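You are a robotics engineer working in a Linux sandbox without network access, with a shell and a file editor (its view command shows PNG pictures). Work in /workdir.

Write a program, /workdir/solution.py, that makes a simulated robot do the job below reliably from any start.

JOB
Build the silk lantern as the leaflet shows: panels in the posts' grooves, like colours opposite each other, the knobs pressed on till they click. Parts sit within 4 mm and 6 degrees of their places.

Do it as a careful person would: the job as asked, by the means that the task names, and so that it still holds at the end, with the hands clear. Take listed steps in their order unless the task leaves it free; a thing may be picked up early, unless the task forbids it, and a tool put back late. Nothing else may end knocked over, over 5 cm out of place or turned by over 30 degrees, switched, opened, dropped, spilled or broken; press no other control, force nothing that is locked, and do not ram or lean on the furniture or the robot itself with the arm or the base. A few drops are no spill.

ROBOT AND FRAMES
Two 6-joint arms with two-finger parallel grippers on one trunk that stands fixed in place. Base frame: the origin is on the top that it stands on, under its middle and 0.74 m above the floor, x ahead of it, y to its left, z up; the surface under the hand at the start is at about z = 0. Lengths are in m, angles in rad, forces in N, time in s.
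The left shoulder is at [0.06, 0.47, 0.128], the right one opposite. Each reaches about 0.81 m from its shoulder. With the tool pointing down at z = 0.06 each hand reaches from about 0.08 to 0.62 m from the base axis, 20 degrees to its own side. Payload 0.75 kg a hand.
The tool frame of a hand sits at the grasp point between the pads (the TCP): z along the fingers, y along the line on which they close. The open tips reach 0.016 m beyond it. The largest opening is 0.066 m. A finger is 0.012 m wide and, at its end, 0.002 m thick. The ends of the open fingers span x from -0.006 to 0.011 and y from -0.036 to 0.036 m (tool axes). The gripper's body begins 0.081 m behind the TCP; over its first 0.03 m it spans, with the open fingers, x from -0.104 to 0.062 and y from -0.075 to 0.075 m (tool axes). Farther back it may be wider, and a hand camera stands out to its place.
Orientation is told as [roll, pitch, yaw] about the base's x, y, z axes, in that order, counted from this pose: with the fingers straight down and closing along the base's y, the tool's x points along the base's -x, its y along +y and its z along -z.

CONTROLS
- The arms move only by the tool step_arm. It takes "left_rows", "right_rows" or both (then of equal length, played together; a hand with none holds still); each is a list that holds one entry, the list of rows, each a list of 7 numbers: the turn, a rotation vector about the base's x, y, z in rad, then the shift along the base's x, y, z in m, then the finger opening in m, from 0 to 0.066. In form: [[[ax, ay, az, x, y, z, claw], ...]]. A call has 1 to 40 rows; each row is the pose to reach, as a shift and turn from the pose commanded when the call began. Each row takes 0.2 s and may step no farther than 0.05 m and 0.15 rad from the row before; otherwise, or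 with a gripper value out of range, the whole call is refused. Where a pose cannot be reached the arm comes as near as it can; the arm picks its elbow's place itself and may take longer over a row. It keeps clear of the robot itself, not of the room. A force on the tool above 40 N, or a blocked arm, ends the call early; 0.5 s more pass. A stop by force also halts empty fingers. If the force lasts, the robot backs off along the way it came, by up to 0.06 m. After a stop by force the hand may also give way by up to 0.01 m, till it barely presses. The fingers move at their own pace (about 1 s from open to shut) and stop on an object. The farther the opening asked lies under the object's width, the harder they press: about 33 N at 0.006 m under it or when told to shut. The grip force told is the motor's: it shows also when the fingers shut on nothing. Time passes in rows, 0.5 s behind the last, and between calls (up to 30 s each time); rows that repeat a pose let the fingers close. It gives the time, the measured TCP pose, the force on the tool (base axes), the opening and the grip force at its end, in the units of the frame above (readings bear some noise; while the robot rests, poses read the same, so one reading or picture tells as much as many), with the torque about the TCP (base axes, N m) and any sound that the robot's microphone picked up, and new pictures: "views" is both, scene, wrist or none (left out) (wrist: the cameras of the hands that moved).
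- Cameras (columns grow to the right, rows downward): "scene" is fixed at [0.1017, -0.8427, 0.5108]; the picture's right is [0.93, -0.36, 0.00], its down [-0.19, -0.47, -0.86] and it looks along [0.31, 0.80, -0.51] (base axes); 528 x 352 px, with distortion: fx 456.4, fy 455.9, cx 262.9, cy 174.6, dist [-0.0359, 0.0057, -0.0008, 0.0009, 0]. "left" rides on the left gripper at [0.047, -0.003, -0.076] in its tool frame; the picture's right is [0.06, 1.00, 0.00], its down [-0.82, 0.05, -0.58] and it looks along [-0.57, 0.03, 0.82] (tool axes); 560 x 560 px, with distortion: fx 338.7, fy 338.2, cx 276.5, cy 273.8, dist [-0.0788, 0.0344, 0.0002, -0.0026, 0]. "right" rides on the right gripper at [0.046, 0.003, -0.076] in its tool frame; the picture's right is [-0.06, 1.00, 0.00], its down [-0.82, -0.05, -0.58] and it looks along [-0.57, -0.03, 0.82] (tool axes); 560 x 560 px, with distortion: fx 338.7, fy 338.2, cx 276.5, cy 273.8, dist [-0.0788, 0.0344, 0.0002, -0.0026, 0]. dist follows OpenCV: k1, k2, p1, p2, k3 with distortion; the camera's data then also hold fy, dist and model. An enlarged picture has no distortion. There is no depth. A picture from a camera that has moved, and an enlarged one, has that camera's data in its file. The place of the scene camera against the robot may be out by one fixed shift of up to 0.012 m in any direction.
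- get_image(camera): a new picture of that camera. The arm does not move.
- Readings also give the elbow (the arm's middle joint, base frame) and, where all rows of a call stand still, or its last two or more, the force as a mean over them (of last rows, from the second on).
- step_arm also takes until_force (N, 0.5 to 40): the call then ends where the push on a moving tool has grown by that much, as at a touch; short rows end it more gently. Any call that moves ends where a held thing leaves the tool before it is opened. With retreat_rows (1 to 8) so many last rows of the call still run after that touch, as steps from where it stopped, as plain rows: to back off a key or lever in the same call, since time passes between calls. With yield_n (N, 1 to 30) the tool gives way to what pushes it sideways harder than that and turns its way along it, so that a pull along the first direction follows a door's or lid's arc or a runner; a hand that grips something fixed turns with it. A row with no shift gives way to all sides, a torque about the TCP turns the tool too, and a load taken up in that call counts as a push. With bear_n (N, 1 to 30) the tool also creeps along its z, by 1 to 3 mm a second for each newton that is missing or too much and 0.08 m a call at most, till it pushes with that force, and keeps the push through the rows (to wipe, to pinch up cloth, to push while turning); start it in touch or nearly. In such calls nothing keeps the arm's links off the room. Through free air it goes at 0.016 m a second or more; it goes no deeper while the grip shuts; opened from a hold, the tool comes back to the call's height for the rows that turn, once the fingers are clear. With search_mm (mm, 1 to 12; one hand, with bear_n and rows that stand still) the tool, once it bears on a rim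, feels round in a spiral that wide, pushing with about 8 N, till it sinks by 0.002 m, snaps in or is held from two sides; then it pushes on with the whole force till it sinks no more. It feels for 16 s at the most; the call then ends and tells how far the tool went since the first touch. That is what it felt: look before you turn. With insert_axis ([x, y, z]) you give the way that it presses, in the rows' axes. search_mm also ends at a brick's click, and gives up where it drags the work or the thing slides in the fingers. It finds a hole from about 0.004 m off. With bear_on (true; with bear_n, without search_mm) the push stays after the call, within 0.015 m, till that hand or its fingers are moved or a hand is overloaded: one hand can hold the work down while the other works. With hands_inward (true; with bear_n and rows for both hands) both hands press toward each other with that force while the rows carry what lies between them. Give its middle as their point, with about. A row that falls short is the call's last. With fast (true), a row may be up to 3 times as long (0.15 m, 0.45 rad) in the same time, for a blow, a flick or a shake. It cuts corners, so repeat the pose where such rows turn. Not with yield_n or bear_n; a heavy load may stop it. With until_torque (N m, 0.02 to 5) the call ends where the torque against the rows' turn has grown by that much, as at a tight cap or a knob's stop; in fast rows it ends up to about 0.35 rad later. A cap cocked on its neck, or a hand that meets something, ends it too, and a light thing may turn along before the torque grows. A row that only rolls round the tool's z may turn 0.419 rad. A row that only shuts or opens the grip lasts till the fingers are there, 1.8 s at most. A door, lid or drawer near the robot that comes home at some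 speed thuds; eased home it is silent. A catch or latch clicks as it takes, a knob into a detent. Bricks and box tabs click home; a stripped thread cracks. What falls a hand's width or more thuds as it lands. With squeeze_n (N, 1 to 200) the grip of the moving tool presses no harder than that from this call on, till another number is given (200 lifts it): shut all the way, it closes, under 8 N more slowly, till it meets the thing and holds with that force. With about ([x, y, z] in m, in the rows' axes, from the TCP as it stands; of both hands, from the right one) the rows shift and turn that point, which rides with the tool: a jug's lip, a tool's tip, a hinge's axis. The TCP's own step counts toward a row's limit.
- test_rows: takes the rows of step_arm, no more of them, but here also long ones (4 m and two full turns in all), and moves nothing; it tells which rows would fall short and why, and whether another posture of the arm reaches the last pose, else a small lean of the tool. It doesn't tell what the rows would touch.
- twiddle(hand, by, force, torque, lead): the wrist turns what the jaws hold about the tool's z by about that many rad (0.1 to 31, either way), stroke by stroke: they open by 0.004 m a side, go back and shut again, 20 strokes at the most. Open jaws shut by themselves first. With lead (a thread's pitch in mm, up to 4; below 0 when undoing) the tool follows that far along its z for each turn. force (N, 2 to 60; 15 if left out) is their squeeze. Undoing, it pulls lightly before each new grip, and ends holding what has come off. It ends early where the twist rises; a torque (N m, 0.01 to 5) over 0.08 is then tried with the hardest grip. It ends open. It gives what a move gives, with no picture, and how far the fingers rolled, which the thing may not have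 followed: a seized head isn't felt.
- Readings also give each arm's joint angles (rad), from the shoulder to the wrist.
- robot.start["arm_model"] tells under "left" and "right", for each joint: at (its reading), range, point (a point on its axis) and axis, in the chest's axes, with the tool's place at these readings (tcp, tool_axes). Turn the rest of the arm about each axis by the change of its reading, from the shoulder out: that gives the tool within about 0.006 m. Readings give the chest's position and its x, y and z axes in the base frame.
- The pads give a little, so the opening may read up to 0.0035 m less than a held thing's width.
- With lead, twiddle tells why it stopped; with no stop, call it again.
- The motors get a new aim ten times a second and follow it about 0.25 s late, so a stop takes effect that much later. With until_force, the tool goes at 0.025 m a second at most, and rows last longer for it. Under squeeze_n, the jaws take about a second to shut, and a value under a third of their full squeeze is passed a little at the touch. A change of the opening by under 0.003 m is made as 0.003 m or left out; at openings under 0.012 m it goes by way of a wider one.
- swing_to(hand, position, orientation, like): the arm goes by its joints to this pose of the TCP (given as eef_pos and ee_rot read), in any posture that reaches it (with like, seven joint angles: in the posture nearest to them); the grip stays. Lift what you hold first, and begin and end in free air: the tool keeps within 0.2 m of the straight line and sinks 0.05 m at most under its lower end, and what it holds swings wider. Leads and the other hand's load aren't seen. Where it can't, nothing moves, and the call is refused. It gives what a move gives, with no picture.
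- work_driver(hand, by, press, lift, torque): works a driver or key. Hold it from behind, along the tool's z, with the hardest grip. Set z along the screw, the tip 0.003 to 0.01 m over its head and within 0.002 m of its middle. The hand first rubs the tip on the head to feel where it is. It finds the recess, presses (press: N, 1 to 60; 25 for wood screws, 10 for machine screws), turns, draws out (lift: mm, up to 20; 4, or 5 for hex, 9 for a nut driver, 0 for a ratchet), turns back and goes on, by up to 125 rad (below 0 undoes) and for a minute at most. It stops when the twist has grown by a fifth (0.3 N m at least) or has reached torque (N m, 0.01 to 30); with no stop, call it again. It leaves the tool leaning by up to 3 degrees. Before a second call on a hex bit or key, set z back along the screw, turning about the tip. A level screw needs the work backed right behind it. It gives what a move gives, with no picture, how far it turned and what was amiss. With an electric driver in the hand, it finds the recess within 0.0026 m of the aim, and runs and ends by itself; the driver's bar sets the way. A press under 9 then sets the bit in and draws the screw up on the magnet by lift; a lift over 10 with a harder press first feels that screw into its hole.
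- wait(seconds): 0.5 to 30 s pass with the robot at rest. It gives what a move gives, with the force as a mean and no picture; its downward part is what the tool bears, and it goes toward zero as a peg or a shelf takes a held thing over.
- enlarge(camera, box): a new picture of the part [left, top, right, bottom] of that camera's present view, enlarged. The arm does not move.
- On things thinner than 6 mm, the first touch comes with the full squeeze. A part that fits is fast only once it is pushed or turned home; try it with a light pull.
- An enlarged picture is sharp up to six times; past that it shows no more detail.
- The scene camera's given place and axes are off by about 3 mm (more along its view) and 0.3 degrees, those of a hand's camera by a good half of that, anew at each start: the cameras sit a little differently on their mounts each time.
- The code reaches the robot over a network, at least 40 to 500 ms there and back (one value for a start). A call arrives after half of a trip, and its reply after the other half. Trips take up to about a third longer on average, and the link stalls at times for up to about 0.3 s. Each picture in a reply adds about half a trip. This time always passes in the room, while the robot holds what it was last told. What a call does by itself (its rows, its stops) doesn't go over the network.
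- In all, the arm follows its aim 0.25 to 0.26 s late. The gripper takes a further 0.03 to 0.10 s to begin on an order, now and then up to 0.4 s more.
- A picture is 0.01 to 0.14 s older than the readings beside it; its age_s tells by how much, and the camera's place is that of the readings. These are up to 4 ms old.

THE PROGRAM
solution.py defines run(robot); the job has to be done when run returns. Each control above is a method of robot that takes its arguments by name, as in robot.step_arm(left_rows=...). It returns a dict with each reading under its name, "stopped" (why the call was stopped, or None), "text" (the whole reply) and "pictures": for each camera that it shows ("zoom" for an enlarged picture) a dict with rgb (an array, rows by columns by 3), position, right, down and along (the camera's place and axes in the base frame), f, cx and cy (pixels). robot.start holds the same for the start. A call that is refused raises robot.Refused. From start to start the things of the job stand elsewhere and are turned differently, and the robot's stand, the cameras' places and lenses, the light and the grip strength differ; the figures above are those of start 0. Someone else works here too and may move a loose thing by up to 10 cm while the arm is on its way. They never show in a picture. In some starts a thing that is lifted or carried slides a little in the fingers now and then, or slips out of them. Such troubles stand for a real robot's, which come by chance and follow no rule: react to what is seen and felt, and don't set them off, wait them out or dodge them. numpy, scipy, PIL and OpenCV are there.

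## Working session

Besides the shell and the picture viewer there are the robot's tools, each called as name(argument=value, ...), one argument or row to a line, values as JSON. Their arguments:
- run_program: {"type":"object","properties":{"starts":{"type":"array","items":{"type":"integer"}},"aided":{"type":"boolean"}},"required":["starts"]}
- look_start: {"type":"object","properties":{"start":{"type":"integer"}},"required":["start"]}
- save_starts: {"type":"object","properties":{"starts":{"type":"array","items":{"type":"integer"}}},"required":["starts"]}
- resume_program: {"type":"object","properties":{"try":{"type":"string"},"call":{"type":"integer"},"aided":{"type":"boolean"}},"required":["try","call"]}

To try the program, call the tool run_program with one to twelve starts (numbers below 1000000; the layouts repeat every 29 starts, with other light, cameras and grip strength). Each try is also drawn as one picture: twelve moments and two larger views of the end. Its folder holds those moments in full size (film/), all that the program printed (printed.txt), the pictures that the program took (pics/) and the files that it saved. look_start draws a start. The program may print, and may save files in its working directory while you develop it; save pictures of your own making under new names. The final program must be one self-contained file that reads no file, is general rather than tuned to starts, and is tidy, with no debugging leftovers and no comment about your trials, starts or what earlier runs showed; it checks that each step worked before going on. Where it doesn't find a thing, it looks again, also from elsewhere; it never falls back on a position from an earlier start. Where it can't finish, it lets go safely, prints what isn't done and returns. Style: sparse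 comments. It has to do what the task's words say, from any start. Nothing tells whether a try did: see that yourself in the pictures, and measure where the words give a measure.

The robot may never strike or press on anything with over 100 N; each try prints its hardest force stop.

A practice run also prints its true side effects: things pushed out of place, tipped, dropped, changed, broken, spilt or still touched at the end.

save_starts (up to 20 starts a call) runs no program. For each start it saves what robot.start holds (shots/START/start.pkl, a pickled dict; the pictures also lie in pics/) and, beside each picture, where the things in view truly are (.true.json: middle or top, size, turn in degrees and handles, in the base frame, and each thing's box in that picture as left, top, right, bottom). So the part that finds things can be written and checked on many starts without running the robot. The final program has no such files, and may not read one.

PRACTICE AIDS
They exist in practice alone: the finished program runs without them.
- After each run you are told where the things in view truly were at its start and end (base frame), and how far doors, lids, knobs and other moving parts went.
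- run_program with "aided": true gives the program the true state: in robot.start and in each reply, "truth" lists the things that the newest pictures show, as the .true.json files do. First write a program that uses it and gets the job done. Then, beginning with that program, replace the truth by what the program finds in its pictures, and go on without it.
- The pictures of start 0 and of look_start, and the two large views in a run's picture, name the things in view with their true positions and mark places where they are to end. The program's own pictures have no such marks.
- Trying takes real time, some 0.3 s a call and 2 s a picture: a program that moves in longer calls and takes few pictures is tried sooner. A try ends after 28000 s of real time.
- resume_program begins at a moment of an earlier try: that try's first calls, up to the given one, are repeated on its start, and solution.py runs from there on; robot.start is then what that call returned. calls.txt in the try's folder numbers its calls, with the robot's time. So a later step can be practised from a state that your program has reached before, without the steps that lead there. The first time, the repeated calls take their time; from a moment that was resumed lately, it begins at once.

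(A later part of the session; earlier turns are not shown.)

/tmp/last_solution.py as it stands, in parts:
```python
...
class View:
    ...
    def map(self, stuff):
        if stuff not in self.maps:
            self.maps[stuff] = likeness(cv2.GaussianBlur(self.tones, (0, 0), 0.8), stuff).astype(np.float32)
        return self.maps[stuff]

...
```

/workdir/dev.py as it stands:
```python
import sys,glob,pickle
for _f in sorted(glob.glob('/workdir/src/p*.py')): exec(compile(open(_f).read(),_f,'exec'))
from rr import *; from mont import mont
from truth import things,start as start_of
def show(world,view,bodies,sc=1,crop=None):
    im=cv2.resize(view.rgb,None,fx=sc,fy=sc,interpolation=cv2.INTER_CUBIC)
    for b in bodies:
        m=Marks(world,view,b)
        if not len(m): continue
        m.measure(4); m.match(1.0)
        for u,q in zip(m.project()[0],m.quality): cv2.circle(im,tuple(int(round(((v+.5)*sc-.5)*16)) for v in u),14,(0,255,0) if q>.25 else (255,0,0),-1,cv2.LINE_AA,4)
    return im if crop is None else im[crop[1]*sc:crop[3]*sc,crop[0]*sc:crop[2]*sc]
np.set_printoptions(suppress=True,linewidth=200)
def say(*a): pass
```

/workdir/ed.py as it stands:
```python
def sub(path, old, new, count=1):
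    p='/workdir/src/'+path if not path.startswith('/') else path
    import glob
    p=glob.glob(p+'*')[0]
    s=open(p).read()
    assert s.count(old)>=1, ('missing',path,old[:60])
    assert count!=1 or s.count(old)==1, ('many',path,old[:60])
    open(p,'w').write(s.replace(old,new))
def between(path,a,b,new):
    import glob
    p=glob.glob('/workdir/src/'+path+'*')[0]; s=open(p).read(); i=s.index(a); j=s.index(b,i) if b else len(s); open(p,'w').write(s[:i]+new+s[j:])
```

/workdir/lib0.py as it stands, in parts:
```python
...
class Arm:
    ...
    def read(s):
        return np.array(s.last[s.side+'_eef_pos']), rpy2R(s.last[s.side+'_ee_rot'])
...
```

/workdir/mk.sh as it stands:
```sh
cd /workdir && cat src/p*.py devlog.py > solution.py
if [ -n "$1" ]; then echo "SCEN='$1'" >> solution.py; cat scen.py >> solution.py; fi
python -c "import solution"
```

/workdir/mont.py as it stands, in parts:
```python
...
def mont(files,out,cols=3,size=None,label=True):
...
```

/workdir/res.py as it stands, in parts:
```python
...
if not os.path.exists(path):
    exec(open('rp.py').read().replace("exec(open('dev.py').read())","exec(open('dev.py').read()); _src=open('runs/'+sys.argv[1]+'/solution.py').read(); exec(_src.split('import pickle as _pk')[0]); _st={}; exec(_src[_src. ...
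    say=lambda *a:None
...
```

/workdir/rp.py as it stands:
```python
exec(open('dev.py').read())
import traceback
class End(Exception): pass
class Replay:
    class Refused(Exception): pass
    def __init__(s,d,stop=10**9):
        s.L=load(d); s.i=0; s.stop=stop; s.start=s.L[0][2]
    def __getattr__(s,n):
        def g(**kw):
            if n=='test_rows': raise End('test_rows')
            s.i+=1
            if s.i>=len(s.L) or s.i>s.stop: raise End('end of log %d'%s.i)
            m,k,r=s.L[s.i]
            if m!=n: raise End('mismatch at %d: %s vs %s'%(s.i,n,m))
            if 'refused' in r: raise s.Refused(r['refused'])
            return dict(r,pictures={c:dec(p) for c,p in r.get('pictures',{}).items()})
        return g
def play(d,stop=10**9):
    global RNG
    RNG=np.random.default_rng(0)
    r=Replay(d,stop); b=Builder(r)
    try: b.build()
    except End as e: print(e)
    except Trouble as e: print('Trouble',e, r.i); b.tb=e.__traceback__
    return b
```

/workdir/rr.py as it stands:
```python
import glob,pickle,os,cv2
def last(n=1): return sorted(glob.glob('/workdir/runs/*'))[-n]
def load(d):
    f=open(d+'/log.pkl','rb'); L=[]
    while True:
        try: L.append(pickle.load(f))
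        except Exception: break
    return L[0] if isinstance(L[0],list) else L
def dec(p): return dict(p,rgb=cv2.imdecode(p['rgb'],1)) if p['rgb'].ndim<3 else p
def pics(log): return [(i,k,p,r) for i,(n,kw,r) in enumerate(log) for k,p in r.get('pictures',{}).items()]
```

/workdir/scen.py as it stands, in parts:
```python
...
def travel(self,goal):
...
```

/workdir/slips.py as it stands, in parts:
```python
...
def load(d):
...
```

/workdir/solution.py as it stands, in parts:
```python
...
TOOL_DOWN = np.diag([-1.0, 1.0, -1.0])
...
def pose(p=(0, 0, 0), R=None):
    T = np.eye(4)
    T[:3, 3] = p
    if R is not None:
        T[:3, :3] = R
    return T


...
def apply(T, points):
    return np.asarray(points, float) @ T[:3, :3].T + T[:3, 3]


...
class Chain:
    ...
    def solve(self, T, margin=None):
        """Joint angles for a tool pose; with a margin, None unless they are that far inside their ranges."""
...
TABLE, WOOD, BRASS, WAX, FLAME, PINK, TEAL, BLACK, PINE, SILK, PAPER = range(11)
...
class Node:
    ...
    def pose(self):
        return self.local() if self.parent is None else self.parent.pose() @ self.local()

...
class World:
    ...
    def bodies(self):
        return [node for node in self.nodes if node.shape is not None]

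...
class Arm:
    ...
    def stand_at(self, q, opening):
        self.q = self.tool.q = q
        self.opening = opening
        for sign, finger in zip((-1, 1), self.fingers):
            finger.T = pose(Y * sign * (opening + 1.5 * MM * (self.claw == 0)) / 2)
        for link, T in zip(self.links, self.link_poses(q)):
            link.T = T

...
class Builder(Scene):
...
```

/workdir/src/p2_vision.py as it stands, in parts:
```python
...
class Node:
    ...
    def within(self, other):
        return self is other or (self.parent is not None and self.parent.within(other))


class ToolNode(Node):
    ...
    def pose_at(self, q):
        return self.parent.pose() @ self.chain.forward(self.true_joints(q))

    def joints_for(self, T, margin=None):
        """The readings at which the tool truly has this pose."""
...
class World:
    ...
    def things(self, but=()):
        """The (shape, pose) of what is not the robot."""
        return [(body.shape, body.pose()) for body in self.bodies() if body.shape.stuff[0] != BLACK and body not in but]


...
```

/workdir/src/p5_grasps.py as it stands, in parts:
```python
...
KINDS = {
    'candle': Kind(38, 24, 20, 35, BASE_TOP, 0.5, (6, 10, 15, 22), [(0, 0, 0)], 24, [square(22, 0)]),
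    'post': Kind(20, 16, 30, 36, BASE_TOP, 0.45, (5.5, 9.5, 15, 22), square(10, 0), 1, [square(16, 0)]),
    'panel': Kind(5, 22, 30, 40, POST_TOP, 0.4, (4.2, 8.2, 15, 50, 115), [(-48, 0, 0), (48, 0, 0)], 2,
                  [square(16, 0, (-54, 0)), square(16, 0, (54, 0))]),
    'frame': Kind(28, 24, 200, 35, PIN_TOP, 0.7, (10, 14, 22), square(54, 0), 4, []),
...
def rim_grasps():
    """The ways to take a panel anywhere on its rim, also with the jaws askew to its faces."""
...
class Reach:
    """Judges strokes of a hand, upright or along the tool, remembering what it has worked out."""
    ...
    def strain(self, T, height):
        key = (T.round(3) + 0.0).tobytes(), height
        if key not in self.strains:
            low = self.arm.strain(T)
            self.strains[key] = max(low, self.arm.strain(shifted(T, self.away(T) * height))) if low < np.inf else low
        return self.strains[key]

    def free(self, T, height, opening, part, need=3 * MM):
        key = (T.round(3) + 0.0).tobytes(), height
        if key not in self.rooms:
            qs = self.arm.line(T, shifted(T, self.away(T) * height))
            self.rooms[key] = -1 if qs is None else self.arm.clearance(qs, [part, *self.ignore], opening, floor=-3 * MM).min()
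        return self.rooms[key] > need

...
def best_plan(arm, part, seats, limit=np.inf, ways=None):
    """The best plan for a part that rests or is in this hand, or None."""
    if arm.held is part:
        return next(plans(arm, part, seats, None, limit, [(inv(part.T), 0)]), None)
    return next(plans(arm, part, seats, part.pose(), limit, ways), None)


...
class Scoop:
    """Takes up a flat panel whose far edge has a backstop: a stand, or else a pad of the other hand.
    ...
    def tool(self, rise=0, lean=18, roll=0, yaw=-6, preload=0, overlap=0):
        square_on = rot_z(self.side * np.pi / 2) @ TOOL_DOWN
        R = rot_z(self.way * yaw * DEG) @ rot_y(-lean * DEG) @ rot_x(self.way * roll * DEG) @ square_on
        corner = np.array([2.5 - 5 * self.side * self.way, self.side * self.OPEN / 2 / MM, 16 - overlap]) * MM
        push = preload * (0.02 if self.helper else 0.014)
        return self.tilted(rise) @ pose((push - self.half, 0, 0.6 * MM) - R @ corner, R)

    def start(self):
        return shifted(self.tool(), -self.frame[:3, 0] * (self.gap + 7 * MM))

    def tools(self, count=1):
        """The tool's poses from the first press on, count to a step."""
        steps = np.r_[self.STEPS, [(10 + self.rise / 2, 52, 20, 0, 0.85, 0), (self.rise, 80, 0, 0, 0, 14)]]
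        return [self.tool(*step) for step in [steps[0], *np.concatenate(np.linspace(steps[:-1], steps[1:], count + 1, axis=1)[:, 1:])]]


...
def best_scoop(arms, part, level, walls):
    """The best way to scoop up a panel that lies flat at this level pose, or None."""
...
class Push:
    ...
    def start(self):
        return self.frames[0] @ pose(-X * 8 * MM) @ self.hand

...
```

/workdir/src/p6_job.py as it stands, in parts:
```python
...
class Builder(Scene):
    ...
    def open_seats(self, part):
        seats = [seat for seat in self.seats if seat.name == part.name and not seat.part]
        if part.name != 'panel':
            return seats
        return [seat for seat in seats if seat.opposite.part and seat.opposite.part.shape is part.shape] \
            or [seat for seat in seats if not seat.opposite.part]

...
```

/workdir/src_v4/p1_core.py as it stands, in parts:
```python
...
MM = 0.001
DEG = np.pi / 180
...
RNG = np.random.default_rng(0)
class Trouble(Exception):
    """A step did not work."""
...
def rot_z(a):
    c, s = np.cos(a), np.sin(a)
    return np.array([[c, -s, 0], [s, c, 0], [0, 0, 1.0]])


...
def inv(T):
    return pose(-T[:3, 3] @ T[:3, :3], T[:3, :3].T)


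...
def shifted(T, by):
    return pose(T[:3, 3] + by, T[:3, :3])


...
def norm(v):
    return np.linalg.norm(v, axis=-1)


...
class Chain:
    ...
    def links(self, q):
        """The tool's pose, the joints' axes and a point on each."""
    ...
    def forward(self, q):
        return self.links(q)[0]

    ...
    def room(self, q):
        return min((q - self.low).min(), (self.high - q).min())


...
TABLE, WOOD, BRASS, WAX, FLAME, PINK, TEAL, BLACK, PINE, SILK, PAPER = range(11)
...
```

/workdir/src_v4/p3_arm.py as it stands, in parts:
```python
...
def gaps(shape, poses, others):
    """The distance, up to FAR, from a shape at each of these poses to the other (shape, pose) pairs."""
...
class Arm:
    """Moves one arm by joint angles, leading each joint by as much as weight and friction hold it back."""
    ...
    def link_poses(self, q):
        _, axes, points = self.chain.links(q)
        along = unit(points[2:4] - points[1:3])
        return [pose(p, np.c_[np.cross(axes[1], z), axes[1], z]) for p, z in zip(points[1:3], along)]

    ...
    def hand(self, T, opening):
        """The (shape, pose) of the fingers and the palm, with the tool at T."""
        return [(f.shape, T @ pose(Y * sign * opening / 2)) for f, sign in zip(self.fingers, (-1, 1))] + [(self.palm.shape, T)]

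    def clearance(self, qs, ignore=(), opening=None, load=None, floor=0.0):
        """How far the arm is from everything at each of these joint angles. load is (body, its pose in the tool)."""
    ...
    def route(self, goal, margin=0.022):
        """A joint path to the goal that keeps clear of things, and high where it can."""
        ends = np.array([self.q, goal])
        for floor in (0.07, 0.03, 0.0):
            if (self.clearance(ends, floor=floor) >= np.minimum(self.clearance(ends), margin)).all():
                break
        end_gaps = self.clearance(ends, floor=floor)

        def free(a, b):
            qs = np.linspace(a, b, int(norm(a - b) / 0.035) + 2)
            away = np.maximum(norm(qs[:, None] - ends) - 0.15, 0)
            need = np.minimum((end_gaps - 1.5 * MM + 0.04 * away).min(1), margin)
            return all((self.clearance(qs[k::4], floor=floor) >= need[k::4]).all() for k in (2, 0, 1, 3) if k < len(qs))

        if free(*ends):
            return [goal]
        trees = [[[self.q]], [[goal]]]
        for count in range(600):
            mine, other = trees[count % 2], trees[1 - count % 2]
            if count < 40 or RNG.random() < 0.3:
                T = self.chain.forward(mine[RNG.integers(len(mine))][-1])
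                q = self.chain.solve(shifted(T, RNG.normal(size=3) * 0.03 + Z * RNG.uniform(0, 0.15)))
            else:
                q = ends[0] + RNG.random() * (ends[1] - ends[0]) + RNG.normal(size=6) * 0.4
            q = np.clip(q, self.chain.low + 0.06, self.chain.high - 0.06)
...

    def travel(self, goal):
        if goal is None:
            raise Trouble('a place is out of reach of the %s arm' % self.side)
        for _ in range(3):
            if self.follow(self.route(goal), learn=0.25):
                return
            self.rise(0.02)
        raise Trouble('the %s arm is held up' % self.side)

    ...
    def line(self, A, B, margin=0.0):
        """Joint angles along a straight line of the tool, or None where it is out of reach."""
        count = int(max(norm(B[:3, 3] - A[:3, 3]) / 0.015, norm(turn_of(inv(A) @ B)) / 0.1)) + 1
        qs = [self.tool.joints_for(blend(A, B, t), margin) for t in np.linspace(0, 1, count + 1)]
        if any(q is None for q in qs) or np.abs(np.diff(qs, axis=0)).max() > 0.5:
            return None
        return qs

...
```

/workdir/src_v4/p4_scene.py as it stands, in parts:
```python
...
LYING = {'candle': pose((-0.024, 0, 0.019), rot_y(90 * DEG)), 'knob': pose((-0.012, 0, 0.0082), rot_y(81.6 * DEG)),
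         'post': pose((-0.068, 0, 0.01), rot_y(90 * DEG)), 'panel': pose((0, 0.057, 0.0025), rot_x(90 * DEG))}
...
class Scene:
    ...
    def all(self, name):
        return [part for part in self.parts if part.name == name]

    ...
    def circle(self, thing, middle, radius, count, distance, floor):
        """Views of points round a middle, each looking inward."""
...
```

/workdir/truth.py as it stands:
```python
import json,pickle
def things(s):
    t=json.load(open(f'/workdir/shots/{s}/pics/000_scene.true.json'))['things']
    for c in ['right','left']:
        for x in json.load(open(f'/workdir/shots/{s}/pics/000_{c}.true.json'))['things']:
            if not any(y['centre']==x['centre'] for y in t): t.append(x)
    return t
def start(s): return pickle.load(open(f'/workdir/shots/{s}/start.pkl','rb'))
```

```bash
cd /workdir && cat > sv.py <<'EOF'
# sv.py run call... : pickles the Builder of that run's own code after each of these calls
import sys,os
run=sys.argv[1]; calls=sorted(map(int,sys.argv[2:]))
exec(open('rp.py').read().replace("exec(open('dev.py').read())","exec(open('dev.py').read()); _src=open('runs/'+sys.argv[1]+'/solution.py').read(); exec(_src.split('import pickle as _pk')[0]); _st={}; exec(_src[_src.index('SCEN='):] if 'SCEN=' in _src else '')"))
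say=lambda *a:None
_g=Replay.__getattr__; _B=[]; _bi=Builder.__init__
def bi(s,r): _B.append(s); _bi(s,r)
Builder.__init__=bi
def ga(s,n):
    f=_g(s,n)
    def g(**kw):
        if s.i in calls:
            b=_B[0]
            for o in (b,b.left,b.right): o.robot=None; o.tb=None
            for v in b.views+[getattr(a,'view',b.views[0]) for a in (b.left,b.right)]: v.maps={}
            pickle.dump(b,open('states/%s_%d.pkl'%(run,s.i),'wb'))
            for o in (b,b.left,b.right): o.robot=s
        return f(**kw)
    return g
Replay.__getattr__=ga
play('runs/'+run,max(calls))
EOF
cat >> dev.py <<'EOF'
def ld(name):
    class U(pickle.Unpickler):
        def find_class(s,m,n): return globals()[n] if m=='__main__' else super().find_class(m,n)
    return U(open('/workdir/states/%s.pkl'%name,'rb')).load()
def top(b,mark=(),sc=500):
    im=np.full((int(.9*sc),int(.66*sc),3),255,np.uint8)
    for n in b.world.bodies():
        if n.shape.stuff[0]!=BLACK:
            h=cv2.convexHull(((apply(n.pose(),n.shape.cloud)[:,:2]*(1,-1)+(0,.3))*sc).astype(np.int32)); cv2.polylines(im,[h],True,(255,0,0) if n in mark else (0,0,0))
    return im
def parked(b):
    for a in (b.left,b.right): a.stand_at(a.chain.solve(pose(a.chain.shoulder+(.24,0,.17),TOOL_DOWN)),.066); a.claw=.066
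EOF
export OMP_NUM_THREADS=1; (time python sv.py 044_start100 232 287 345; python sv.py 044_start104 416 440) 2>&1 | grep -v "^$" & (python sv.py 044_start101 358 563; python sv.py 044_start103 270 331 391); wait; ls -la states
```

```text
Traceback (most recent call last):
  File "/workdir/sv.py", line 21, in <module>
    play('runs/'+run,max(calls))
         ~~~~~~~^~~~
TypeError: can only concatenate str (not "function") to str
real	0m1.073s
user	0m0.613s
sys	0m0.140s
Traceback (most recent call last):
  File "/workdir/sv.py", line 21, in <module>
    play('runs/'+run,max(calls))
         ~~~~~~~^~~~
TypeError: can only concatenate str (not "function") to str
total 176688
drwxr-xr-x  2 agent agent     4096 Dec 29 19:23 .
drwxr-xr-x 16 agent agent     4096 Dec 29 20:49 ..
-rw-r--r--  1 agent agent 90456678 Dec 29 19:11 033_start65_103.pkl
-rw-r--r--  1 agent agent 90456084 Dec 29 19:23 033_start65_79.pklTraceback (most recent call last):
  File "/workdir/sv.py", line 21, in <module>
    play('runs/'+run,max(calls))
         ~~~~~~~^~~~
TypeError: can only concatenate str (not "function") to str
Traceback (most recent call last):
  File "/workdir/sv.py", line 21, in <module>
    play('runs/'+run,max(calls))
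         ~~~~~~~^~~~
TypeError: can only concatenate str (not "function") to str
```

```bash
cd /workdir && sed -i "s/^run=sys.argv\[1\]/RUN=sys.argv[1]/; s/%(run,s.i)/%(RUN,s.i)/; s/'runs\/'+run,/'runs\/'+RUN,/" sv.py; export OMP_NUM_THREADS=1; (time python sv.py 044_start100 232 287 344; python sv.py 044_start104 416 440) 2>&1 | grep -v "^$" & (python sv.py 044_start101 358 563; python sv.py 044_start103 270 331 390); wait; ls states
```

```text
Setback: the panel slipped out of the hand
Setback: the panel slipped out of the hand
Setback: cannot get hold of the fallen panel
Setback: cannot get hold of the fallen panel
Setback: the panel slipped out of the hand
Setback: cannot get hold of the fallen panel
Setback: cannot get hold of the fallen panel
Setback: cannot get hold of the fallen panel
Setback: the panel slipped out of the hand
Setback: cannot get hold of the fallen panel
end of log 564
Setback: the panel slipped out of the hand
Setback: cannot get hold of the fallen panel
Setback: cannot get hold of the fallen panel
Setback: the panel slipped out of the hand
Setback: cannot get hold of the fallen panel
Setback: cannot get hold of the fallen panel
Setback: the panel slipped out of the hand
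end of log 345
real	1m27.500s
user	1m24.251s
sys	0m1.846s
Setback: the panel slipped out of the hand
Setback: the panel slipped out of the hand
end of log 441
Setback: the panel was missed
Setback: the panel slipped out of the hand
Setback: cannot get hold of the fallen panel
Setback: the panel slipped out of the hand
Setback: cannot get hold of the fallen panel
Setback: cannot get hold of the fallen panel
Setback: the panel slipped out of the hand
end of log 391
033_start65_103.pkl
033_start65_79.pkl
044_start100_232.pkl
044_start100_287.pkl
044_start100_344.pkl
044_start101_358.pkl
044_start101_563.pkl
044_start103_270.pkl
044_start103_331.pkl
044_start103_390.pkl
044_start104_416.pkl
044_start104_440.pkl
```

```bash
cd /workdir && cat > g1.py <<'EOF'
exec(open('dev.py').read())
import collections
ims=[]
for name,k in (('044_start100_287',(166,-204)),('044_start100_344',(297,19)),('044_start101_358',(157,-265)),('044_start103_270',(250,-49)),('044_start103_331',(114,-255)),('044_start103_390',(95,-184)),('044_start104_440',(164,-196))):
    b=ld(name); parked(b); part=min(b.all('panel'),key=lambda p:norm(apply(p.pose(),p.shape.middle)[:2]*1000-k)); T=part.pose(); ims.append(top(b,[part],330))
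    print(name,np.round(apply(T,part.shape.middle)*1000),'z of axes',T[2,:3].round(2))
    kind=KINDS['panel']; ways=[(G,c) for G,c in rim_grasps() if (T@G)[2,2]<0.1]
    for arm in (b.left,b.right):
        c=collections.Counter(); toward,up=Reach(arm,upright=False),Reach(arm)
        for G,cost in ways:
            if min(apply(T @ G, finger.shape.cloud + Y * side * kind.open / 2)[:, 2].min() for finger, side in zip(arm.fingers, (-1, 1))) <= -2 * MM: c['table']+=1
            elif cost + toward.strain(T @ G, kind.lift) + up.strain(T @ G, 0.06) / 2>7.8: c['strain']+=1
            elif not toward.free(T @ G, kind.lift, kind.open, part, MM): c['toward']+=1
            elif not up.free(T @ G, 0.06, kind.width, part, MM): c['up']+=1
            else: c['ok']+=1
        print('  ',arm.side,dict(c))
rm=mont(ims,'v/a.png',7,220)
EOF
rm -f v/a.png; OMP_NUM_THREADS=1 python g1.py; cat mont.py
```

```text
044_start100_287 [ 166. -205.   47.] z of axes [1. 0. 0.]
   left {'table': 32, 'toward': 70, 'strain': 408, 'ok': 36}
   right {'table': 32, 'strain': 194, 'toward': 195, 'ok': 125}
044_start100_344 [298.  19.  20.] z of axes [-0.15  0.98  0.08]
   left {'table': 357, 'toward': 95, 'ok': 19, 'strain': 51}
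   right {'table': 357, 'toward': 59, 'ok': 1, 'strain': 105}
044_start101_358 [ 158. -265.    3.] z of axes [0. 1. 0.]
   left {'table': 544}
   right {'table': 544}
044_start103_270 [250. -50.   3.] z of axes [-0.  1.  0.]
   left {'table': 544}
   right {'table': 544}
044_start103_331 [ 115. -255.   47.] z of axes [-0.98 -0.22  0.  ]
   left {'strain': 362, 'table': 38, 'toward': 106}
   right {'toward': 345, 'strain': 117, 'table': 38, 'ok': 6}
044_start103_390 [  95. -185.   46.] z of axes [-0.97 -0.26  0.  ]
   left {'strain': 321, 'table': 41, 'toward': 141, 'ok': 3}
   right {'toward': 306, 'strain': 152, 'table': 41, 'ok': 1, 'up': 6}
044_start104_440 [ 164. -197.    3.] z of axes [0. 1. 0.]
   left {'table': 544}
   right {'table': 544}
import sys
from PIL import Image, ImageDraw
def mont(files,out,cols=3,size=None,label=True):
    ims=[Image.open(f).convert('RGB') if isinstance(f,str) else Image.fromarray(f) for f in files]
    if size: ims=[i.resize((size,int(size*i.height/i.width)),Image.LANCZOS) for i in ims]
    w=max(i.width for i in ims); h=max(i.height for i in ims)
    M=Image.new('RGB',(w*cols,h*((len(ims)+cols-1)//cols)))
    for k,i in enumerate(ims):
        if label and isinstance(files[k],str): ImageDraw.Draw(i).text((3,3),files[k].split('/')[-1],fill=(255,0,0))
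        M.paste(i,(k%cols*w,k//cols*h))
    M.save(out)
if __name__=='__main__':
    mont(sys.argv[4:],sys.argv[1],int(sys.argv[2]),int(sys.argv[3]) or None)
```

View /workdir/v/a.png

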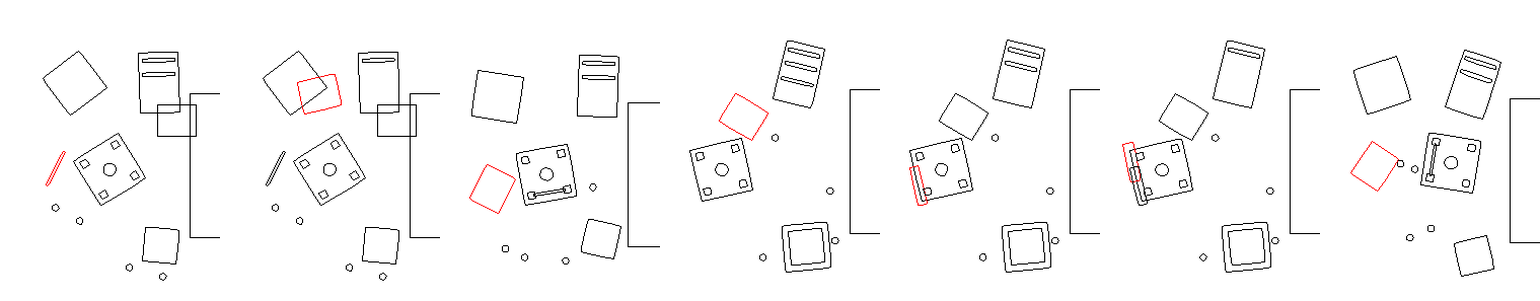

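```bash
cd /workdir && ls runs | sed -n '60,81p' | tr '\n' ' '; for d in runs/03[0-9]* runs/04[0-2]*; do echo "== $d"; grep -n -A3 "^def exp\|^def buildF" $d/solution.py | tail -4 | cut -c1-170; done 2>/dev/null | head -70; cat ex1.py exh.py | cut -c1-220
```

```text
029_start65 029_start66 029_start70 030_start65 030_start66 031_start65 031_start66 032_start65 032_start66 033_start65 033_start66 033_start67 034_start65 035_start65 036_start65 037_start65 038_start65 039_start65 040_start65 041_start65 042_start65 043_start65 == runs/030_start65
2513:def buildF(self):
2514-    _st['b']=self; self.survey(); self.seats=lantern_seats(self.base); part=lay_flat(self); arm=self.left; self.park(self.right)
2515-    for depth,squeeze,roll in ((3,30,0),(6,10,0),(10,30,0),(10,10,0),(6,10,10),(6,10,-10),(16,20,0)):
2516-        G=holds(arm,part)[0][0]; inner=np.sign(apply(inv(G),part.shape.middle)[1])
== runs/030_start66
2513:def buildF(self):
2514-    _st['b']=self; self.survey(); self.seats=lantern_seats(self.base); part=lay_flat(self); arm=self.left; self.park(self.right)
2515-    for depth,squeeze,roll in ((3,30,0),(6,10,0),(10,30,0),(10,10,0),(6,10,10),(6,10,-10),(16,20,0)):
2516-        G=holds(arm,part)[0][0]; inner=np.sign(apply(inv(G),part.shape.middle)[1])
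== runs/031_start65
2513:def buildF(self):
2514-    _st['b']=self; self.survey(); self.seats=lantern_seats(self.base); part=lay_flat(self); arm=self.left; self.park(self.right)
2515-    for depth,squeeze,roll in ((3,30,0),(6,10,0),(10,30,0),(10,10,0),(6,10,10),(6,10,-10),(16,20,0)):
2516-        G=holds(arm,part)[0][0]; inner=np.sign(apply(inv(G),part.shape.middle)[1])
== runs/031_start66
2513:def buildF(self):
2514-    _st['b']=self; self.survey(); self.seats=lantern_seats(self.base); part=lay_flat(self); arm=self.left; self.park(self.right)
2515-    for depth,squeeze,roll in ((3,30,0),(6,10,0),(10,30,0),(10,10,0),(6,10,10),(6,10,-10),(16,20,0)):
2516-        G=holds(arm,part)[0][0]; inner=np.sign(apply(inv(G),part.shape.middle)[1])
== runs/032_start65
2513:def buildF(self):
2514-    _st['b']=self; self.survey(); self.seats=lantern_seats(self.base); part=lay_flat(self); arm=self.left; self.park(self.right)
2515-    for depth,squeeze,roll in ((3,30,0),(6,10,0),(10,30,0),(10,10,0),(6,10,10),(6,10,-10),(16,20,0)):
2516-        G=holds(arm,part)[0][0]; inner=np.sign(apply(inv(G),part.shape.middle)[1])
== runs/032_start66
2513:def buildF(self):
2514-    _st['b']=self; self.survey(); self.seats=lantern_seats(self.base); part=lay_flat(self); arm=self.left; self.park(self.right)
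2515-    for depth,squeeze,roll in ((3,30,0),(6,10,0),(10,30,0),(10,10,0),(6,10,10),(6,10,-10),(16,20,0)):
2516-        G=holds(arm,part)[0][0]; inner=np.sign(apply(inv(G),part.shape.middle)[1])
== runs/033_start65
2687:def buildF(self):
2688-    _st['b']=self; self.survey(); self.seats=lantern_seats(self.base); part=lay_flat(self); self.setbacks=1
2689-    plan=self.fetch_panel(part,self.open_seats(part)); say('note','GOT'); self.right.look()
2690-if SCEN=='F': Builder.build=buildF
== runs/033_start66
2687:def buildF(self):
2688-    _st['b']=self; self.survey(); self.seats=lantern_seats(self.base); part=lay_flat(self); self.setbacks=1
2689-    plan=self.fetch_panel(part,self.open_seats(part)); say('note','GOT'); self.right.look()
2690-if SCEN=='F': Builder.build=buildF
== runs/033_start67
2687:def buildF(self):
2688-    _st['b']=self; self.survey(); self.seats=lantern_seats(self.base); part=lay_flat(self); self.setbacks=1
2689-    plan=self.fetch_panel(part,self.open_seats(part)); say('note','GOT'); self.right.look()
2690-if SCEN=='F': Builder.build=buildF
== runs/034_start65
== runs/035_start65
== runs/036_start65
== runs/037_start65
== runs/038_start65
2649:def exp(b):
2650-    L=b.left; part=[p for p in b.all('panel') if not p.parent][0]; ims=[]
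2651-    def rep(tag,pic=True):
2652-        print(tag,((inv(F)@L.pose()@inv(hand))[:3,3]/MM).round(1),L.reply['left_ft_force'],L.reply['stopped'])
== runs/039_start65
2662:def exp(b):
2663-    setup(b); w=56; L.claw=w*MM
2664-    def tool(th,lam,spin,yaw,press,up=0.,under=0.):
2665-        P=F@pose(X*half,rot_y(th*DEG))@pose(-X*2*half)
== runs/040_start65
2662:def exp(b):
2663-    setup(b); w=56; L.claw=w*MM
2664-    def tool(th,lam,spin,yaw,press,up=0.,under=0.):
2665-        P=F@pose(X*half,rot_y(th*DEG))@pose(-X*2*half)
== runs/041_start65
2663:def exp(b):
2664-    setup(b); w=56; L.claw=w*MM
2665-    def tool(th,lam,spin,yaw,press,up=0.,under=0.):
2666-        P=F@pose(X*half,rot_y(th*DEG))@pose(-X*2*half)
== runs/042_start65
BOX=[120,140,320,340]
def setup(b):
    global L,part,ims,F,half
    L=b.left; part=[p for p in b.all('panel') if not p.parent][0]; ims=[]
    T=part.pose(); mid=apply(T,part.shape.middle)*(1,1,0)
    ax=max([T[:3,0],-T[:3,0],T[:3,2],-T[:3,2]],key=lambda v:v[0]); half=0.048 if abs(ax@T[:3,0])>0.7 else 0.057
    F=pose(mid,rot_z(np.arctan2(ax[1],ax[0])))
def rep(tag,T,pic=True):
    print(tag,(F[:3,:3].T@(L.pose()-T)[:3,3]/MM).round(1),(turn_of(inv(F)@L.pose()@inv(T)@F)/DEG).round(1),L.reply['left_ft_force'],round(L.opening/MM,1),L.reply['stopped'])
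    if pic:
        im=cv2.resize(L.robot.enlarge(camera='left',box=BOX)['pictures']['zoom']['rgb'],(350,350)); cv2.putText(im,str(tag),(5,20),0,0.6,(255,0,0),2); ims.append(im)
def save():
    while len(ims)%4: ims.append(ims[0]*0)
    cv2.imwrite('a.png',np.vstack([np.hstack(ims[k:k+4]) for k in range(0,len(ims),4)])[...,::-1])

def onward(T0,Ts,step):
    q=L.q; L.q=L.tool.joints_for(T0); L.follow([L.tool.joints_for(T) for T in Ts],step,learn=0)
def exp(b):
    setup(b); w=56; L.claw=w*MM
    def tool(th,lam,spin,yaw,press,up=0.,under=0.):
        P=F@pose(X*half,rot_y(th*DEG))@pose(-X*2*half)
        R=rot_z(-yaw*DEG)@rot_x(-spin*DEG)@rot_y(-lam*DEG)@rot_z(-90*DEG)@TOOL_DOWN; s=-np.sign(R[0,1])
        corner=min([np.array((x,s*w/2,16-under)) for x in (-2.5,7.5)],key=lambda c:(rot_z(-90*DEG)@TOOL_DOWN@c)[1])
        return P@pose(np.array((press,0,0.5+up))*MM-R@corner*MM,R)
    def go(tag,A,B,n=6,pic=True,step=0.004):
        Ts=[tool(*a) for a in np.linspace(A,B,n+1)[1:]]
        print(' strain',round(max(map(L.strain,Ts)),2),end=' ')
        onward(tool(*A),Ts,step); rep(tag,Ts[-1],pic); return B
    L.travel(L.tool.joints_for(tool(0,14,0,-6,-8,40)))
    L.straight(tool(0,14,0,-6,-8,4),0.008)
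    s=go('touch',(0,14,0,-6,-8,4,0),(0,14,0,-6,-8,-1,0),2,False)
    s=go('press',s,(0,14,0,-6,14,-0.5,0))
    s=go('lift',s,(18,24,0,-6,14,0,0))
    s=go('spin',s,(18,24,35,-6,14,0,0))
    s=go('yaw',s,(18,24,35,14,14,0,0))
    s=go('raise',s,(35,50,35,34,12,0,0))
    s=go('raise2',s,(45,65,20,36,2,0,8))
    s=go('raise3',s,(55,80,0,0,0,0,14))
    L.grip(0,30); rep('grip',L.pose()); save()
BOX=[120,140,320,340]
def setup(b):
    global L,part,ims,F,half
    L=b.left; part=[p for p in b.all('panel') if not p.parent][0]; ims=[]
    T=part.pose(); mid=apply(T,part.shape.middle)*(1,1,0)
    ax=max([T[:3,0],-T[:3,0],T[:3,2],-T[:3,2]],key=lambda v:v[0]); half=0.048 if abs(ax@T[:3,0])>0.7 else 0.057
    F=pose(mid,rot_z(np.arctan2(ax[1],ax[0])))
def rep(tag,T,pic=True):
    print(tag,(F[:3,:3].T@(L.pose()-T)[:3,3]/MM).round(1),(turn_of(inv(F)@L.pose()@inv(T)@F)/DEG).round(1),L.reply['left_ft_force'],round(L.opening/MM,1),L.reply['stopped'])
    if pic:
        im=cv2.resize(L.robot.enlarge(camera='left',box=BOX)['pictures']['zoom']['rgb'],(350,350)); cv2.putText(im,str(tag),(5,20),0,0.6,(255,0,0),2); ims.append(im)
def save():
    while len(ims)%4: ims.append(ims[0]*0)
    cv2.imwrite('a.png',np.vstack([np.hstack(ims[k:k+4]) for k in range(0,len(ims),4)])[...,::-1])

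def onward(T0,Ts,step):
    q=L.q; L.q=L.tool.joints_for(T0); L.follow([L.tool.joints_for(T) for T in Ts],step,learn=0)
```

```bash
cd /workdir && cat > g2.py <<'EOF'
exec(open('dev.py').read())
import collections,time
ims=[]; sc=500
def px(p): return tuple(((np.array(p[:2])*(1,-1)+(0,.3))*sc).astype(int))
for name,k in (('044_start101_358',(157,-265)),('044_start103_270',(250,-49)),('044_start104_440',(164,-196))):
    b=ld(name); parked(b); part=min(b.all('panel'),key=lambda p:norm(apply(p.pose(),p.shape.middle)[:2]*1000-k)); T=part.pose(); im=top(b,[part],sc); arms=(b.left,b.right)
    walls = [body for body in b.world.bodies() if body is b.base or body.shape.stuff[0] == PINE]; others=b.world.things(but=[part])
    for wall,side in itertools.product(walls,range(4)):
        depth, width = np.roll(wall.shape.cloud[:, :2].max(0), side)
        W = wall.pose() @ pose(R=rot_z(side * np.pi / 2)) @ pose(-X * depth)
        for y in np.arange(-width+.025,width-.024,.015):
            L=W@pose((-.048,y,0)); s=best_scoop(arms,part,L,[wall]); free=gaps(part.shape,(L@LYING['panel'])[None],others)[0]>-.001
            cv2.circle(im,px(L[:3,3]),3,(0,160,0) if s and free and not s.helper else (255,160,0) if not free else (255,0,0),-1)
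    for x,y in itertools.product(np.arange(.1,.5,.04),np.arange(-.26,.22,.04)):
        for yaw in (0,30,60):
            L=pose((x,y,0),rot_z(yaw*DEG))
            if gaps(part.shape,(L@LYING['panel'])[None],others)[0]>.002 and best_scoop(arms,part,L,[]): cv2.line(im,px(L[:3,3]),px(apply(L,X*.02)),(0,0,255))
    ims.append(im)
mont(ims,'v/a.png',3,400)
EOF
rm -f v/a.png; time OMP_NUM_THREADS=1 python g2.py
```

```text
real	0m43.567s
user	0m43.113s
sys	0m0.214s
```

View /workdir/v/a.png

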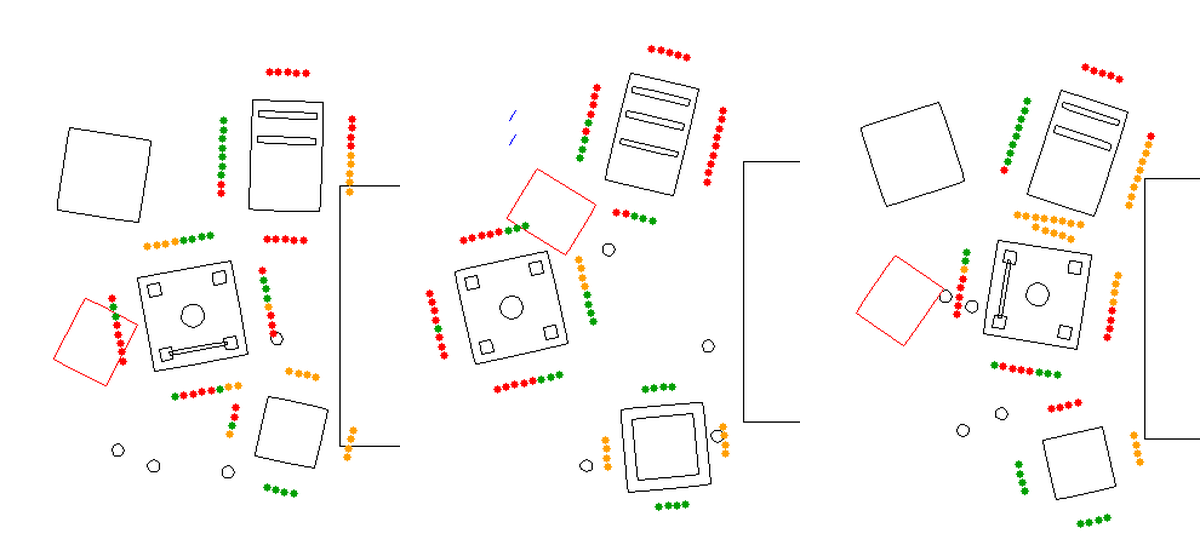

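```bash
cd /workdir && cat > g3.py <<'EOF'
exec(open('dev.py').read())
import collections,time
for name,k in (('044_start101_358',(157,-265)),('044_start103_270',(250,-49))):
    b=ld(name); parked(b); part=min(b.all('panel'),key=lambda p:norm(apply(p.pose(),p.shape.middle)[:2]*1000-k)); arms=(b.left,b.right)
    if name.endswith('8'): print(b.right.chain.low,b.right.chain.high)
    wall=b.base
    for side in range(4):
        W = wall.pose() @ pose(R=rot_z(side * np.pi / 2)) @ pose(-X * .078)
        L=W@pose((-.048,-0.02,0)); print(name,L[:2,3].round(2),L[:2,0].round(1))
        arm=b.right
        for sd,way,rise in itertools.product((-1,1),(-1,1),(60,)):
            s=Scoop(arm,L,.048,sd,way,rise); tools=[shifted(s.start(), Z * 0.04), s.start(), *s.tools()]; tools.append(shifted(tools[-1],Z*.06))
            qs=np.array([arm.tool.joints_for(T) for T in tools]); room=np.minimum(qs-arm.chain.low,arm.chain.high-qs)
            cl=arm.clearance(qs,[part],Scoop.OPEN,floor=-.02)
            print('   ',sd,way,' '.join('%s%s'%('j%d'%r.argmin() if r.min()<.035 else '..','c' if c<.002 else '.') for r,c in zip(room,cl)),round(np.abs(np.diff(qs,axis=0)).max(),1))
EOF
OMP_NUM_THREADS=1 python g3.py
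```

```text
[-3.05433    -1.81514     0.45621101 -3.05433     0.22       -3.05433   ] [3.05433 1.22173 3.10669 3.05433 2.19911 3.05433]
044_start101_358 [ 0.2  -0.26] [1.  0.2]
    -1 -1 ..c j5c ..c ..c ... ..c ..c ... ... 0.5
    -1 1 j5c ..c j5c ... ..c ..c ... ... ... 5.8
    1 -1 ... ... ... ..c ... ..c ..c ... ... 0.5
    1 1 ... ... ... ... ... ..c ..c ... ... 1.0
044_start101_358 [ 0.36 -0.34] [-0.2  1. ]
    -1 -1 ... ... ... ..c ... j4c ..c ... ... 0.9
    -1 1 ... ... ... ... ... ... ... ... ... 0.5
    1 -1 ... ... ... j5c ... j4c j5c j5. j5. 6.0
    1 1 ... ... ... ... ... j5. j5. j5. j5. 6.2
044_start101_358 [ 0.44 -0.18] [-1.  -0.2]
    -1 -1 ... ..c ... ..c ... ... ..c ... ... 0.5
    -1 1 ... ... ... ... ... ... ... ... ... 0.5
    1 -1 ... ..c ... ..c ... ... ..c ... ... 0.5
    1 1 ... ... ... ... ... ... ... ... ... 0.5
044_start101_358 [ 0.28 -0.1 ] [ 0.2 -1. ]
    -1 -1 ... ... ... ..c ... ..c ..c ... ... 0.5
    -1 1 ... ... ... ... ... ... ... ... ... 0.6
    1 -1 ... ... ... ..c ... ..c ..c ... ... 0.5
    1 1 ... ... ... ... ... ... ... ... ... 0.6
044_start103_270 [ 0.07 -0.25] [1.  0.2]
    -1 -1 ..c ..c ... j5c ... j5c j5c ... j5. 6.1
    -1 1 ..c ..c ..c j5. ..c ..c j5c ... j5. 6.0
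    1 -1 ... ... ... ..c ... ..c ..c ... ... 0.5
    1 1 ... ... ... ... ... ..c ... ... ... 1.0
044_start103_270 [ 0.23 -0.33] [-0.2  1. ]
    -1 -1 ... ... ... ..c ..c ..c ..c ... ... 1.3
    -1 1 ... ... ... ... ... ... ... ... ... 0.5
    1 -1 ..c ..c ..c j5c ..c ..c ..c j5c j5. 6.0
    1 1 ..c ..c ..c ..c ... j5. j5. j5c j5. 5.8
044_start103_270 [ 0.3  -0.16] [-1.  -0.2]
    -1 -1 ... ... ... ..c ... ..c ..c ... ... 0.6
    -1 1 ... ... ... ... ... ... ... ... ... 0.5
    1 -1 ... ... ... ..c ... ..c ..c ... ... 0.6
    1 1 ... ... ... ... ... ... ... ... ... 0.5
044_start103_270 [ 0.14 -0.09] [ 0.2 -1. ]
    -1 -1 ..c ..c ..c ..c ... ... ..c ..c ..c 0.4
    -1 1 ..c ..c ..c ..c ..c ..c ..c ..c ..c 0.6
    1 -1 ..c ..c ..c ..c ... ... ..c ... ... 0.4
    1 1 ... ... ... ... ..c ..c ..c ... ... 0.6
```

```bash
cd /workdir && cat > g3.py <<'EOF'
exec(open('dev.py').read())
def why(arm,q,part,opening):
    T=arm.tool.pose_at(q); hand=arm.hand(T[None],opening); parts=[(n,*p,e) for n,p,e in zip('ffp',hand,(0,0,.006))]+[('l',arm.links[1].shape,np.array(arm.link_poses(q))[1:],.01)]
    others=[(b.name,b.shape,b.pose()) for b in arm.world.bodies() if not (b.within(arm.tool) or b in arm.links or b is part)]+[(k,*v) for k,v in arm.world.keep_out.items()]
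    r=[(gaps(s,P,[(so,To)])[0]-e,n+':'+no[:5]) for n,s,P,e in parts for no,so,To in others]+[(apply(P[0],s.cloud)[:,2].min()+.02-e,n+':tab') for n,s,P,e in parts]
    g,n=min(r); return '%s%.0f'%(n,g*1000) if g<.002 else '.'
for name,k in (('044_start101_358',(157,-265)),('044_start103_270',(250,-49))):
    b=ld(name); parked(b); part=min(b.all('panel'),key=lambda p:norm(apply(p.pose(),p.shape.middle)[:2]*1000-k)); arms=(b.left,b.right)
    wall=b.base
    for side in (0,3):
        W = wall.pose() @ pose(R=rot_z(side * np.pi / 2)) @ pose(-X * .078)
        L=W@pose((-.048,-0.02,0)); print(name,L[:2,3].round(2),L[:2,0].round(1))
        arm=b.right
        for sd,way,rise in itertools.product((-1,1),(-1,1),(60,)):
            s=Scoop(arm,L,.048,sd,way,rise); tools=[shifted(s.start(), Z * 0.04), s.start(), *s.tools()]; tools.append(shifted(tools[-1],Z*.06))
            print('   ',sd,way,' '.join(why(arm,arm.tool.joints_for(T),part,Scoop.OPEN) for T in tools))
EOF
OMP_NUM_THREADS=1 python g3.py
```

```text
044_start101_358 [ 0.2  -0.26] [1.  0.2]
    -1 -1 p:right-4 p:right-8 p:right-4 p:post1 . p:post1 p:post-2 . .
    -1 1 p:right-7 p:right-8 p:right-5 . p:right-22 p:right-6 . . .
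    1 -1 . . . p:post-0 . p:post1 p:post-2 . .
    1 1 . . . . . p:right-17 p:right1 . .
044_start101_358 [ 0.28 -0.1 ] [ 0.2 -1. ]
    -1 -1 . . . p:post1 . p:post2 p:post-2 . .
    -1 1 . . . . . . . . .
    1 -1 . . . p:post0 . p:post2 p:post-2 . .
    1 1 . . . . . . . . .
044_start103_270 [ 0.07 -0.25] [1.  0.2]
    -1 -1 p:right2 p:right-2 . p:post1 . p:post2 p:post-2 . .
    -1 1 p:right-2 p:right-2 p:right1 . p:right-42 p:right-55 p:right-30 . .
    1 -1 . . . p:post-0 . p:post2 p:post-2 . .
    1 1 . . . . . p:right-10 . . .
044_start103_270 [ 0.14 -0.09] [ 0.2 -1. ]
    -1 -1 p:pole-46 p:pole-46 p:pole-29 p:post2 . . p:post-1 p:pole-11 p:pole-11
    -1 1 p:pole-47 p:pole-47 p:pole-45 p:pole-12 p:pole-47 p:pole-36 p:pole-31 p:pole-10 p:pole-10
    1 -1 p:pole-6 p:pole-6 p:pole-2 p:post1 . . p:post-1 . .
    1 1 . . . . p:pole-47 p:pole-36 p:pole-33 . .
```

```bash
cd /workdir && python - <<'EOF'
exec(open('ed.py').read())
between('p3','''        if free(*ends):
            return [goal]
''','    def travel(self, goal):','''        path = list(ends) if free(*ends) else self.detour(ends, free)
        return (self.lowered(path, free) if self.held else path)[1:]

    def detour(self, ends, free):
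        trees = [[[q]] for q in ends]
        for count in range(600):
            mine, other = trees[count % 2], trees[1 - count % 2]
            if count < 40 or RNG.random() < 0.3:
                T = self.chain.forward(mine[RNG.integers(len(mine))][-1])
                q = self.chain.solve(shifted(T, RNG.normal(size=3) * 0.03 + Z * RNG.uniform(0, 0.15)))
            else:
                q = ends[0] + RNG.random() * (ends[1] - ends[0]) + RNG.normal(size=6) * 0.4
            q = np.clip(q, self.chain.low + 0.06, self.chain.high - 0.06)
            branch = min(mine, key=lambda path: norm(path[-1] - q))
            q = branch[-1] + (q - branch[-1]) * min(1, 0.6 / (norm(q - branch[-1]) + 1e-9))
            if not free(branch[-1], q):
                continue
            mine.append(branch + [q])
            rest = min(other, key=lambda path: norm(path[-1] - q))
            if free(q, rest[-1]):
                path = (mine[-1] + rest[::-1])[::1 if count % 2 == 0 else -1]
                short = path[:1]
                while len(path) > 1:
                    k = next(k for k in range(len(path) - 1, 0, -1) if k == 1 or free(path[0], path[k]))
                    path = path[k:]
                    short.append(path[0])
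                return short
        raise Trouble('no free way for the %s arm' % self.side)

    def lowered(self, path, free):
        """Bends a path so that the load stays low and well inside the table."""
        middle = apply(self.held.T, self.held.shape.middle)

        def risk(a, b):
            points = np.array([apply(self.chain.forward(q), middle) for q in np.linspace(a, b, 6)])
            outside = norm(points[:, :2] - np.clip(points[:, :2], (0.24, -0.35), (0.42, 0.05)))
            danger = 1 + (points[:, 2] / 0.17) ** 3 + (outside / 0.07) ** 2
            return (norm(np.diff(points, axis=0)) + 0.01 * norm(a - b)) @ (danger[1:] + danger[:-1])

        for _ in range(2):
            k = np.argmax(norm(np.diff(path, axis=0)))
            if norm(path[k + 1] - path[k]) > 0.6:
                path.insert(k + 1, (path[k] + path[k + 1]) / 2)
        for k in np.tile(np.arange(1, len(path) - 1), 120):
            a, q, b = path[k - 1:k + 2]
            new = q + RNG.random() ** 2 * (RNG.normal(size=6) * (0.1, 0.12, 0.12, 0.3, 0.2, 0.3) + ((a + b) / 2 - q) * RNG.random())
            if self.chain.room(new) > 0.05 and risk(a, new) + risk(new, b) < 0.995 * (risk(a, q) + risk(q, b)) and free(a, new) and free(new, b):
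                path[k] = new
        return path

''')
sub('p3','"""A joint path to the goal that keeps clear of things, and high where it can."""','"""A joint path to the goal that keeps clear of things, and of the table where it can."""')
EOF
export OMP_NUM_THREADS=1; (python sv.py 044_start102 230; python sv.py 044_start105 213) >/dev/null & python sv.py 044_start103 302 367 >/dev/null; wait
cat > g4.py <<'EOF'
exec(open('dev.py').read())
import time
for name in ('044_start102_230','044_start105_213','044_start103_302','044_start103_367'):
    b=ld(name); arm=b.right; part=arm.held
    if part is None: print(name,'not held'); continue
    G,seat,turn=best_plan(arm,part,b.open_seats(part)); goal=arm.tool.joints_for(shifted(seat.pose()@pose(Y*.019)@turn@inv(part.T),Z*(seat.depth()+.035)))
    _l=Arm.lowered
    for low in (0,1,1):
        Arm.lowered=_l if low else lambda s,p,f:p
        t=time.time(); path=[arm.q]+arm.route(goal); t=time.time()-t
        P=np.array([apply(arm.tool.pose_at(q)@part.T,part.shape.middle) for a,c in zip(path,path[1:]) for q in np.linspace(a,c,10)])
        print(name,low,'%.1fs'%t,len(path),'len %.2f'%norm(np.diff(P,axis=0)).sum(),'q %.1f'%norm(np.diff(path,axis=0)).sum(),'zmax %.2f xmin %.2f'%(P[:,2].max(),P[:,0].min()),P[0].round(2),P[-1].round(2))
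    Arm.lowered=_l
EOF
python g4.py
```

```text
044_start102_230 0 0.2s 3 len 0.52 q 2.5 zmax 0.34 xmin 0.20 [ 0.47 -0.04  0.1 ] [ 0.21 -0.17  0.24]
044_start102_230 1 2.4s 5 len 0.36 q 2.2 zmax 0.25 xmin 0.21 [ 0.47 -0.04  0.1 ] [ 0.21 -0.17  0.24]
044_start102_230 1 3.4s 5 len 0.38 q 2.3 zmax 0.25 xmin 0.21 [ 0.47 -0.04  0.1 ] [ 0.21 -0.17  0.24]
044_start105_213 0 0.1s 3 len 0.36 q 1.7 zmax 0.26 xmin 0.10 [ 0.32 -0.08  0.14] [ 0.1  -0.18  0.24]
044_start105_213 1 1.8s 4 len 0.29 q 1.1 zmax 0.24 xmin 0.10 [ 0.32 -0.08  0.14] [ 0.1  -0.18  0.24]
044_start105_213 1 2.1s 5 len 0.30 q 1.5 zmax 0.25 xmin 0.10 [ 0.32 -0.08  0.14] [ 0.1  -0.18  0.24]
044_start103_302 0 0.1s 2 len 0.21 q 0.9 zmax 0.24 xmin 0.15 [ 0.19 -0.04  0.13] [ 0.15 -0.22  0.24]
044_start103_302 1 0.6s 3 len 0.21 q 1.0 zmax 0.24 xmin 0.15 [ 0.19 -0.04  0.13] [ 0.15 -0.22  0.24]
044_start103_302 1 0.5s 3 len 0.21 q 0.9 zmax 0.24 xmin 0.15 [ 0.19 -0.04  0.13] [ 0.15 -0.22  0.24]
044_start103_367 0 0.1s 2 len 0.23 q 1.1 zmax 0.24 xmin 0.15 [ 0.19 -0.03  0.12] [ 0.15 -0.22  0.24]
044_start103_367 1 0.9s 3 len 0.24 q 1.1 zmax 0.24 xmin 0.15 [ 0.19 -0.03  0.12] [ 0.15 -0.22  0.24]
044_start103_367 1 0.8s 3 len 0.23 q 1.1 zmax 0.24 xmin 0.15 [ 0.19 -0.03  0.12] [ 0.15 -0.22  0.24]
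```

```bash
cd /workdir && ./mk.sh E && cat > nt.sh <<'EOF'
# notes of runs: nt.sh prefix [max]
for d in runs/$1*; do echo "${d#runs/}: $(grep -E " note |!!|cpu" $d/say.txt | grep -v snap | cut -d' ' -f1,4- | sed 's/\.\([0-9]\)[0-9]/.\1/g; s/\([0-9][0-9]\)\.[0-9]/\1/g; s/[][]//g; s/cannot get hold of the fallen panel/CANT/; s/ slipped out of the hand/ slip/; s/ the / /g; s/step_arm//; s/None//g; s/  */ /g' | cut -c1-60 | awk '{k=$2} k=="found"{if(l)next_=1; l=$0; next} {if(l)print l; l=""; print} END{if(l)print l}' | uniq -f1 | head -${2:-30} | tr '\n' '|')"; done
EOF
chmod +x nt.sh
```

```text
(no output)
```

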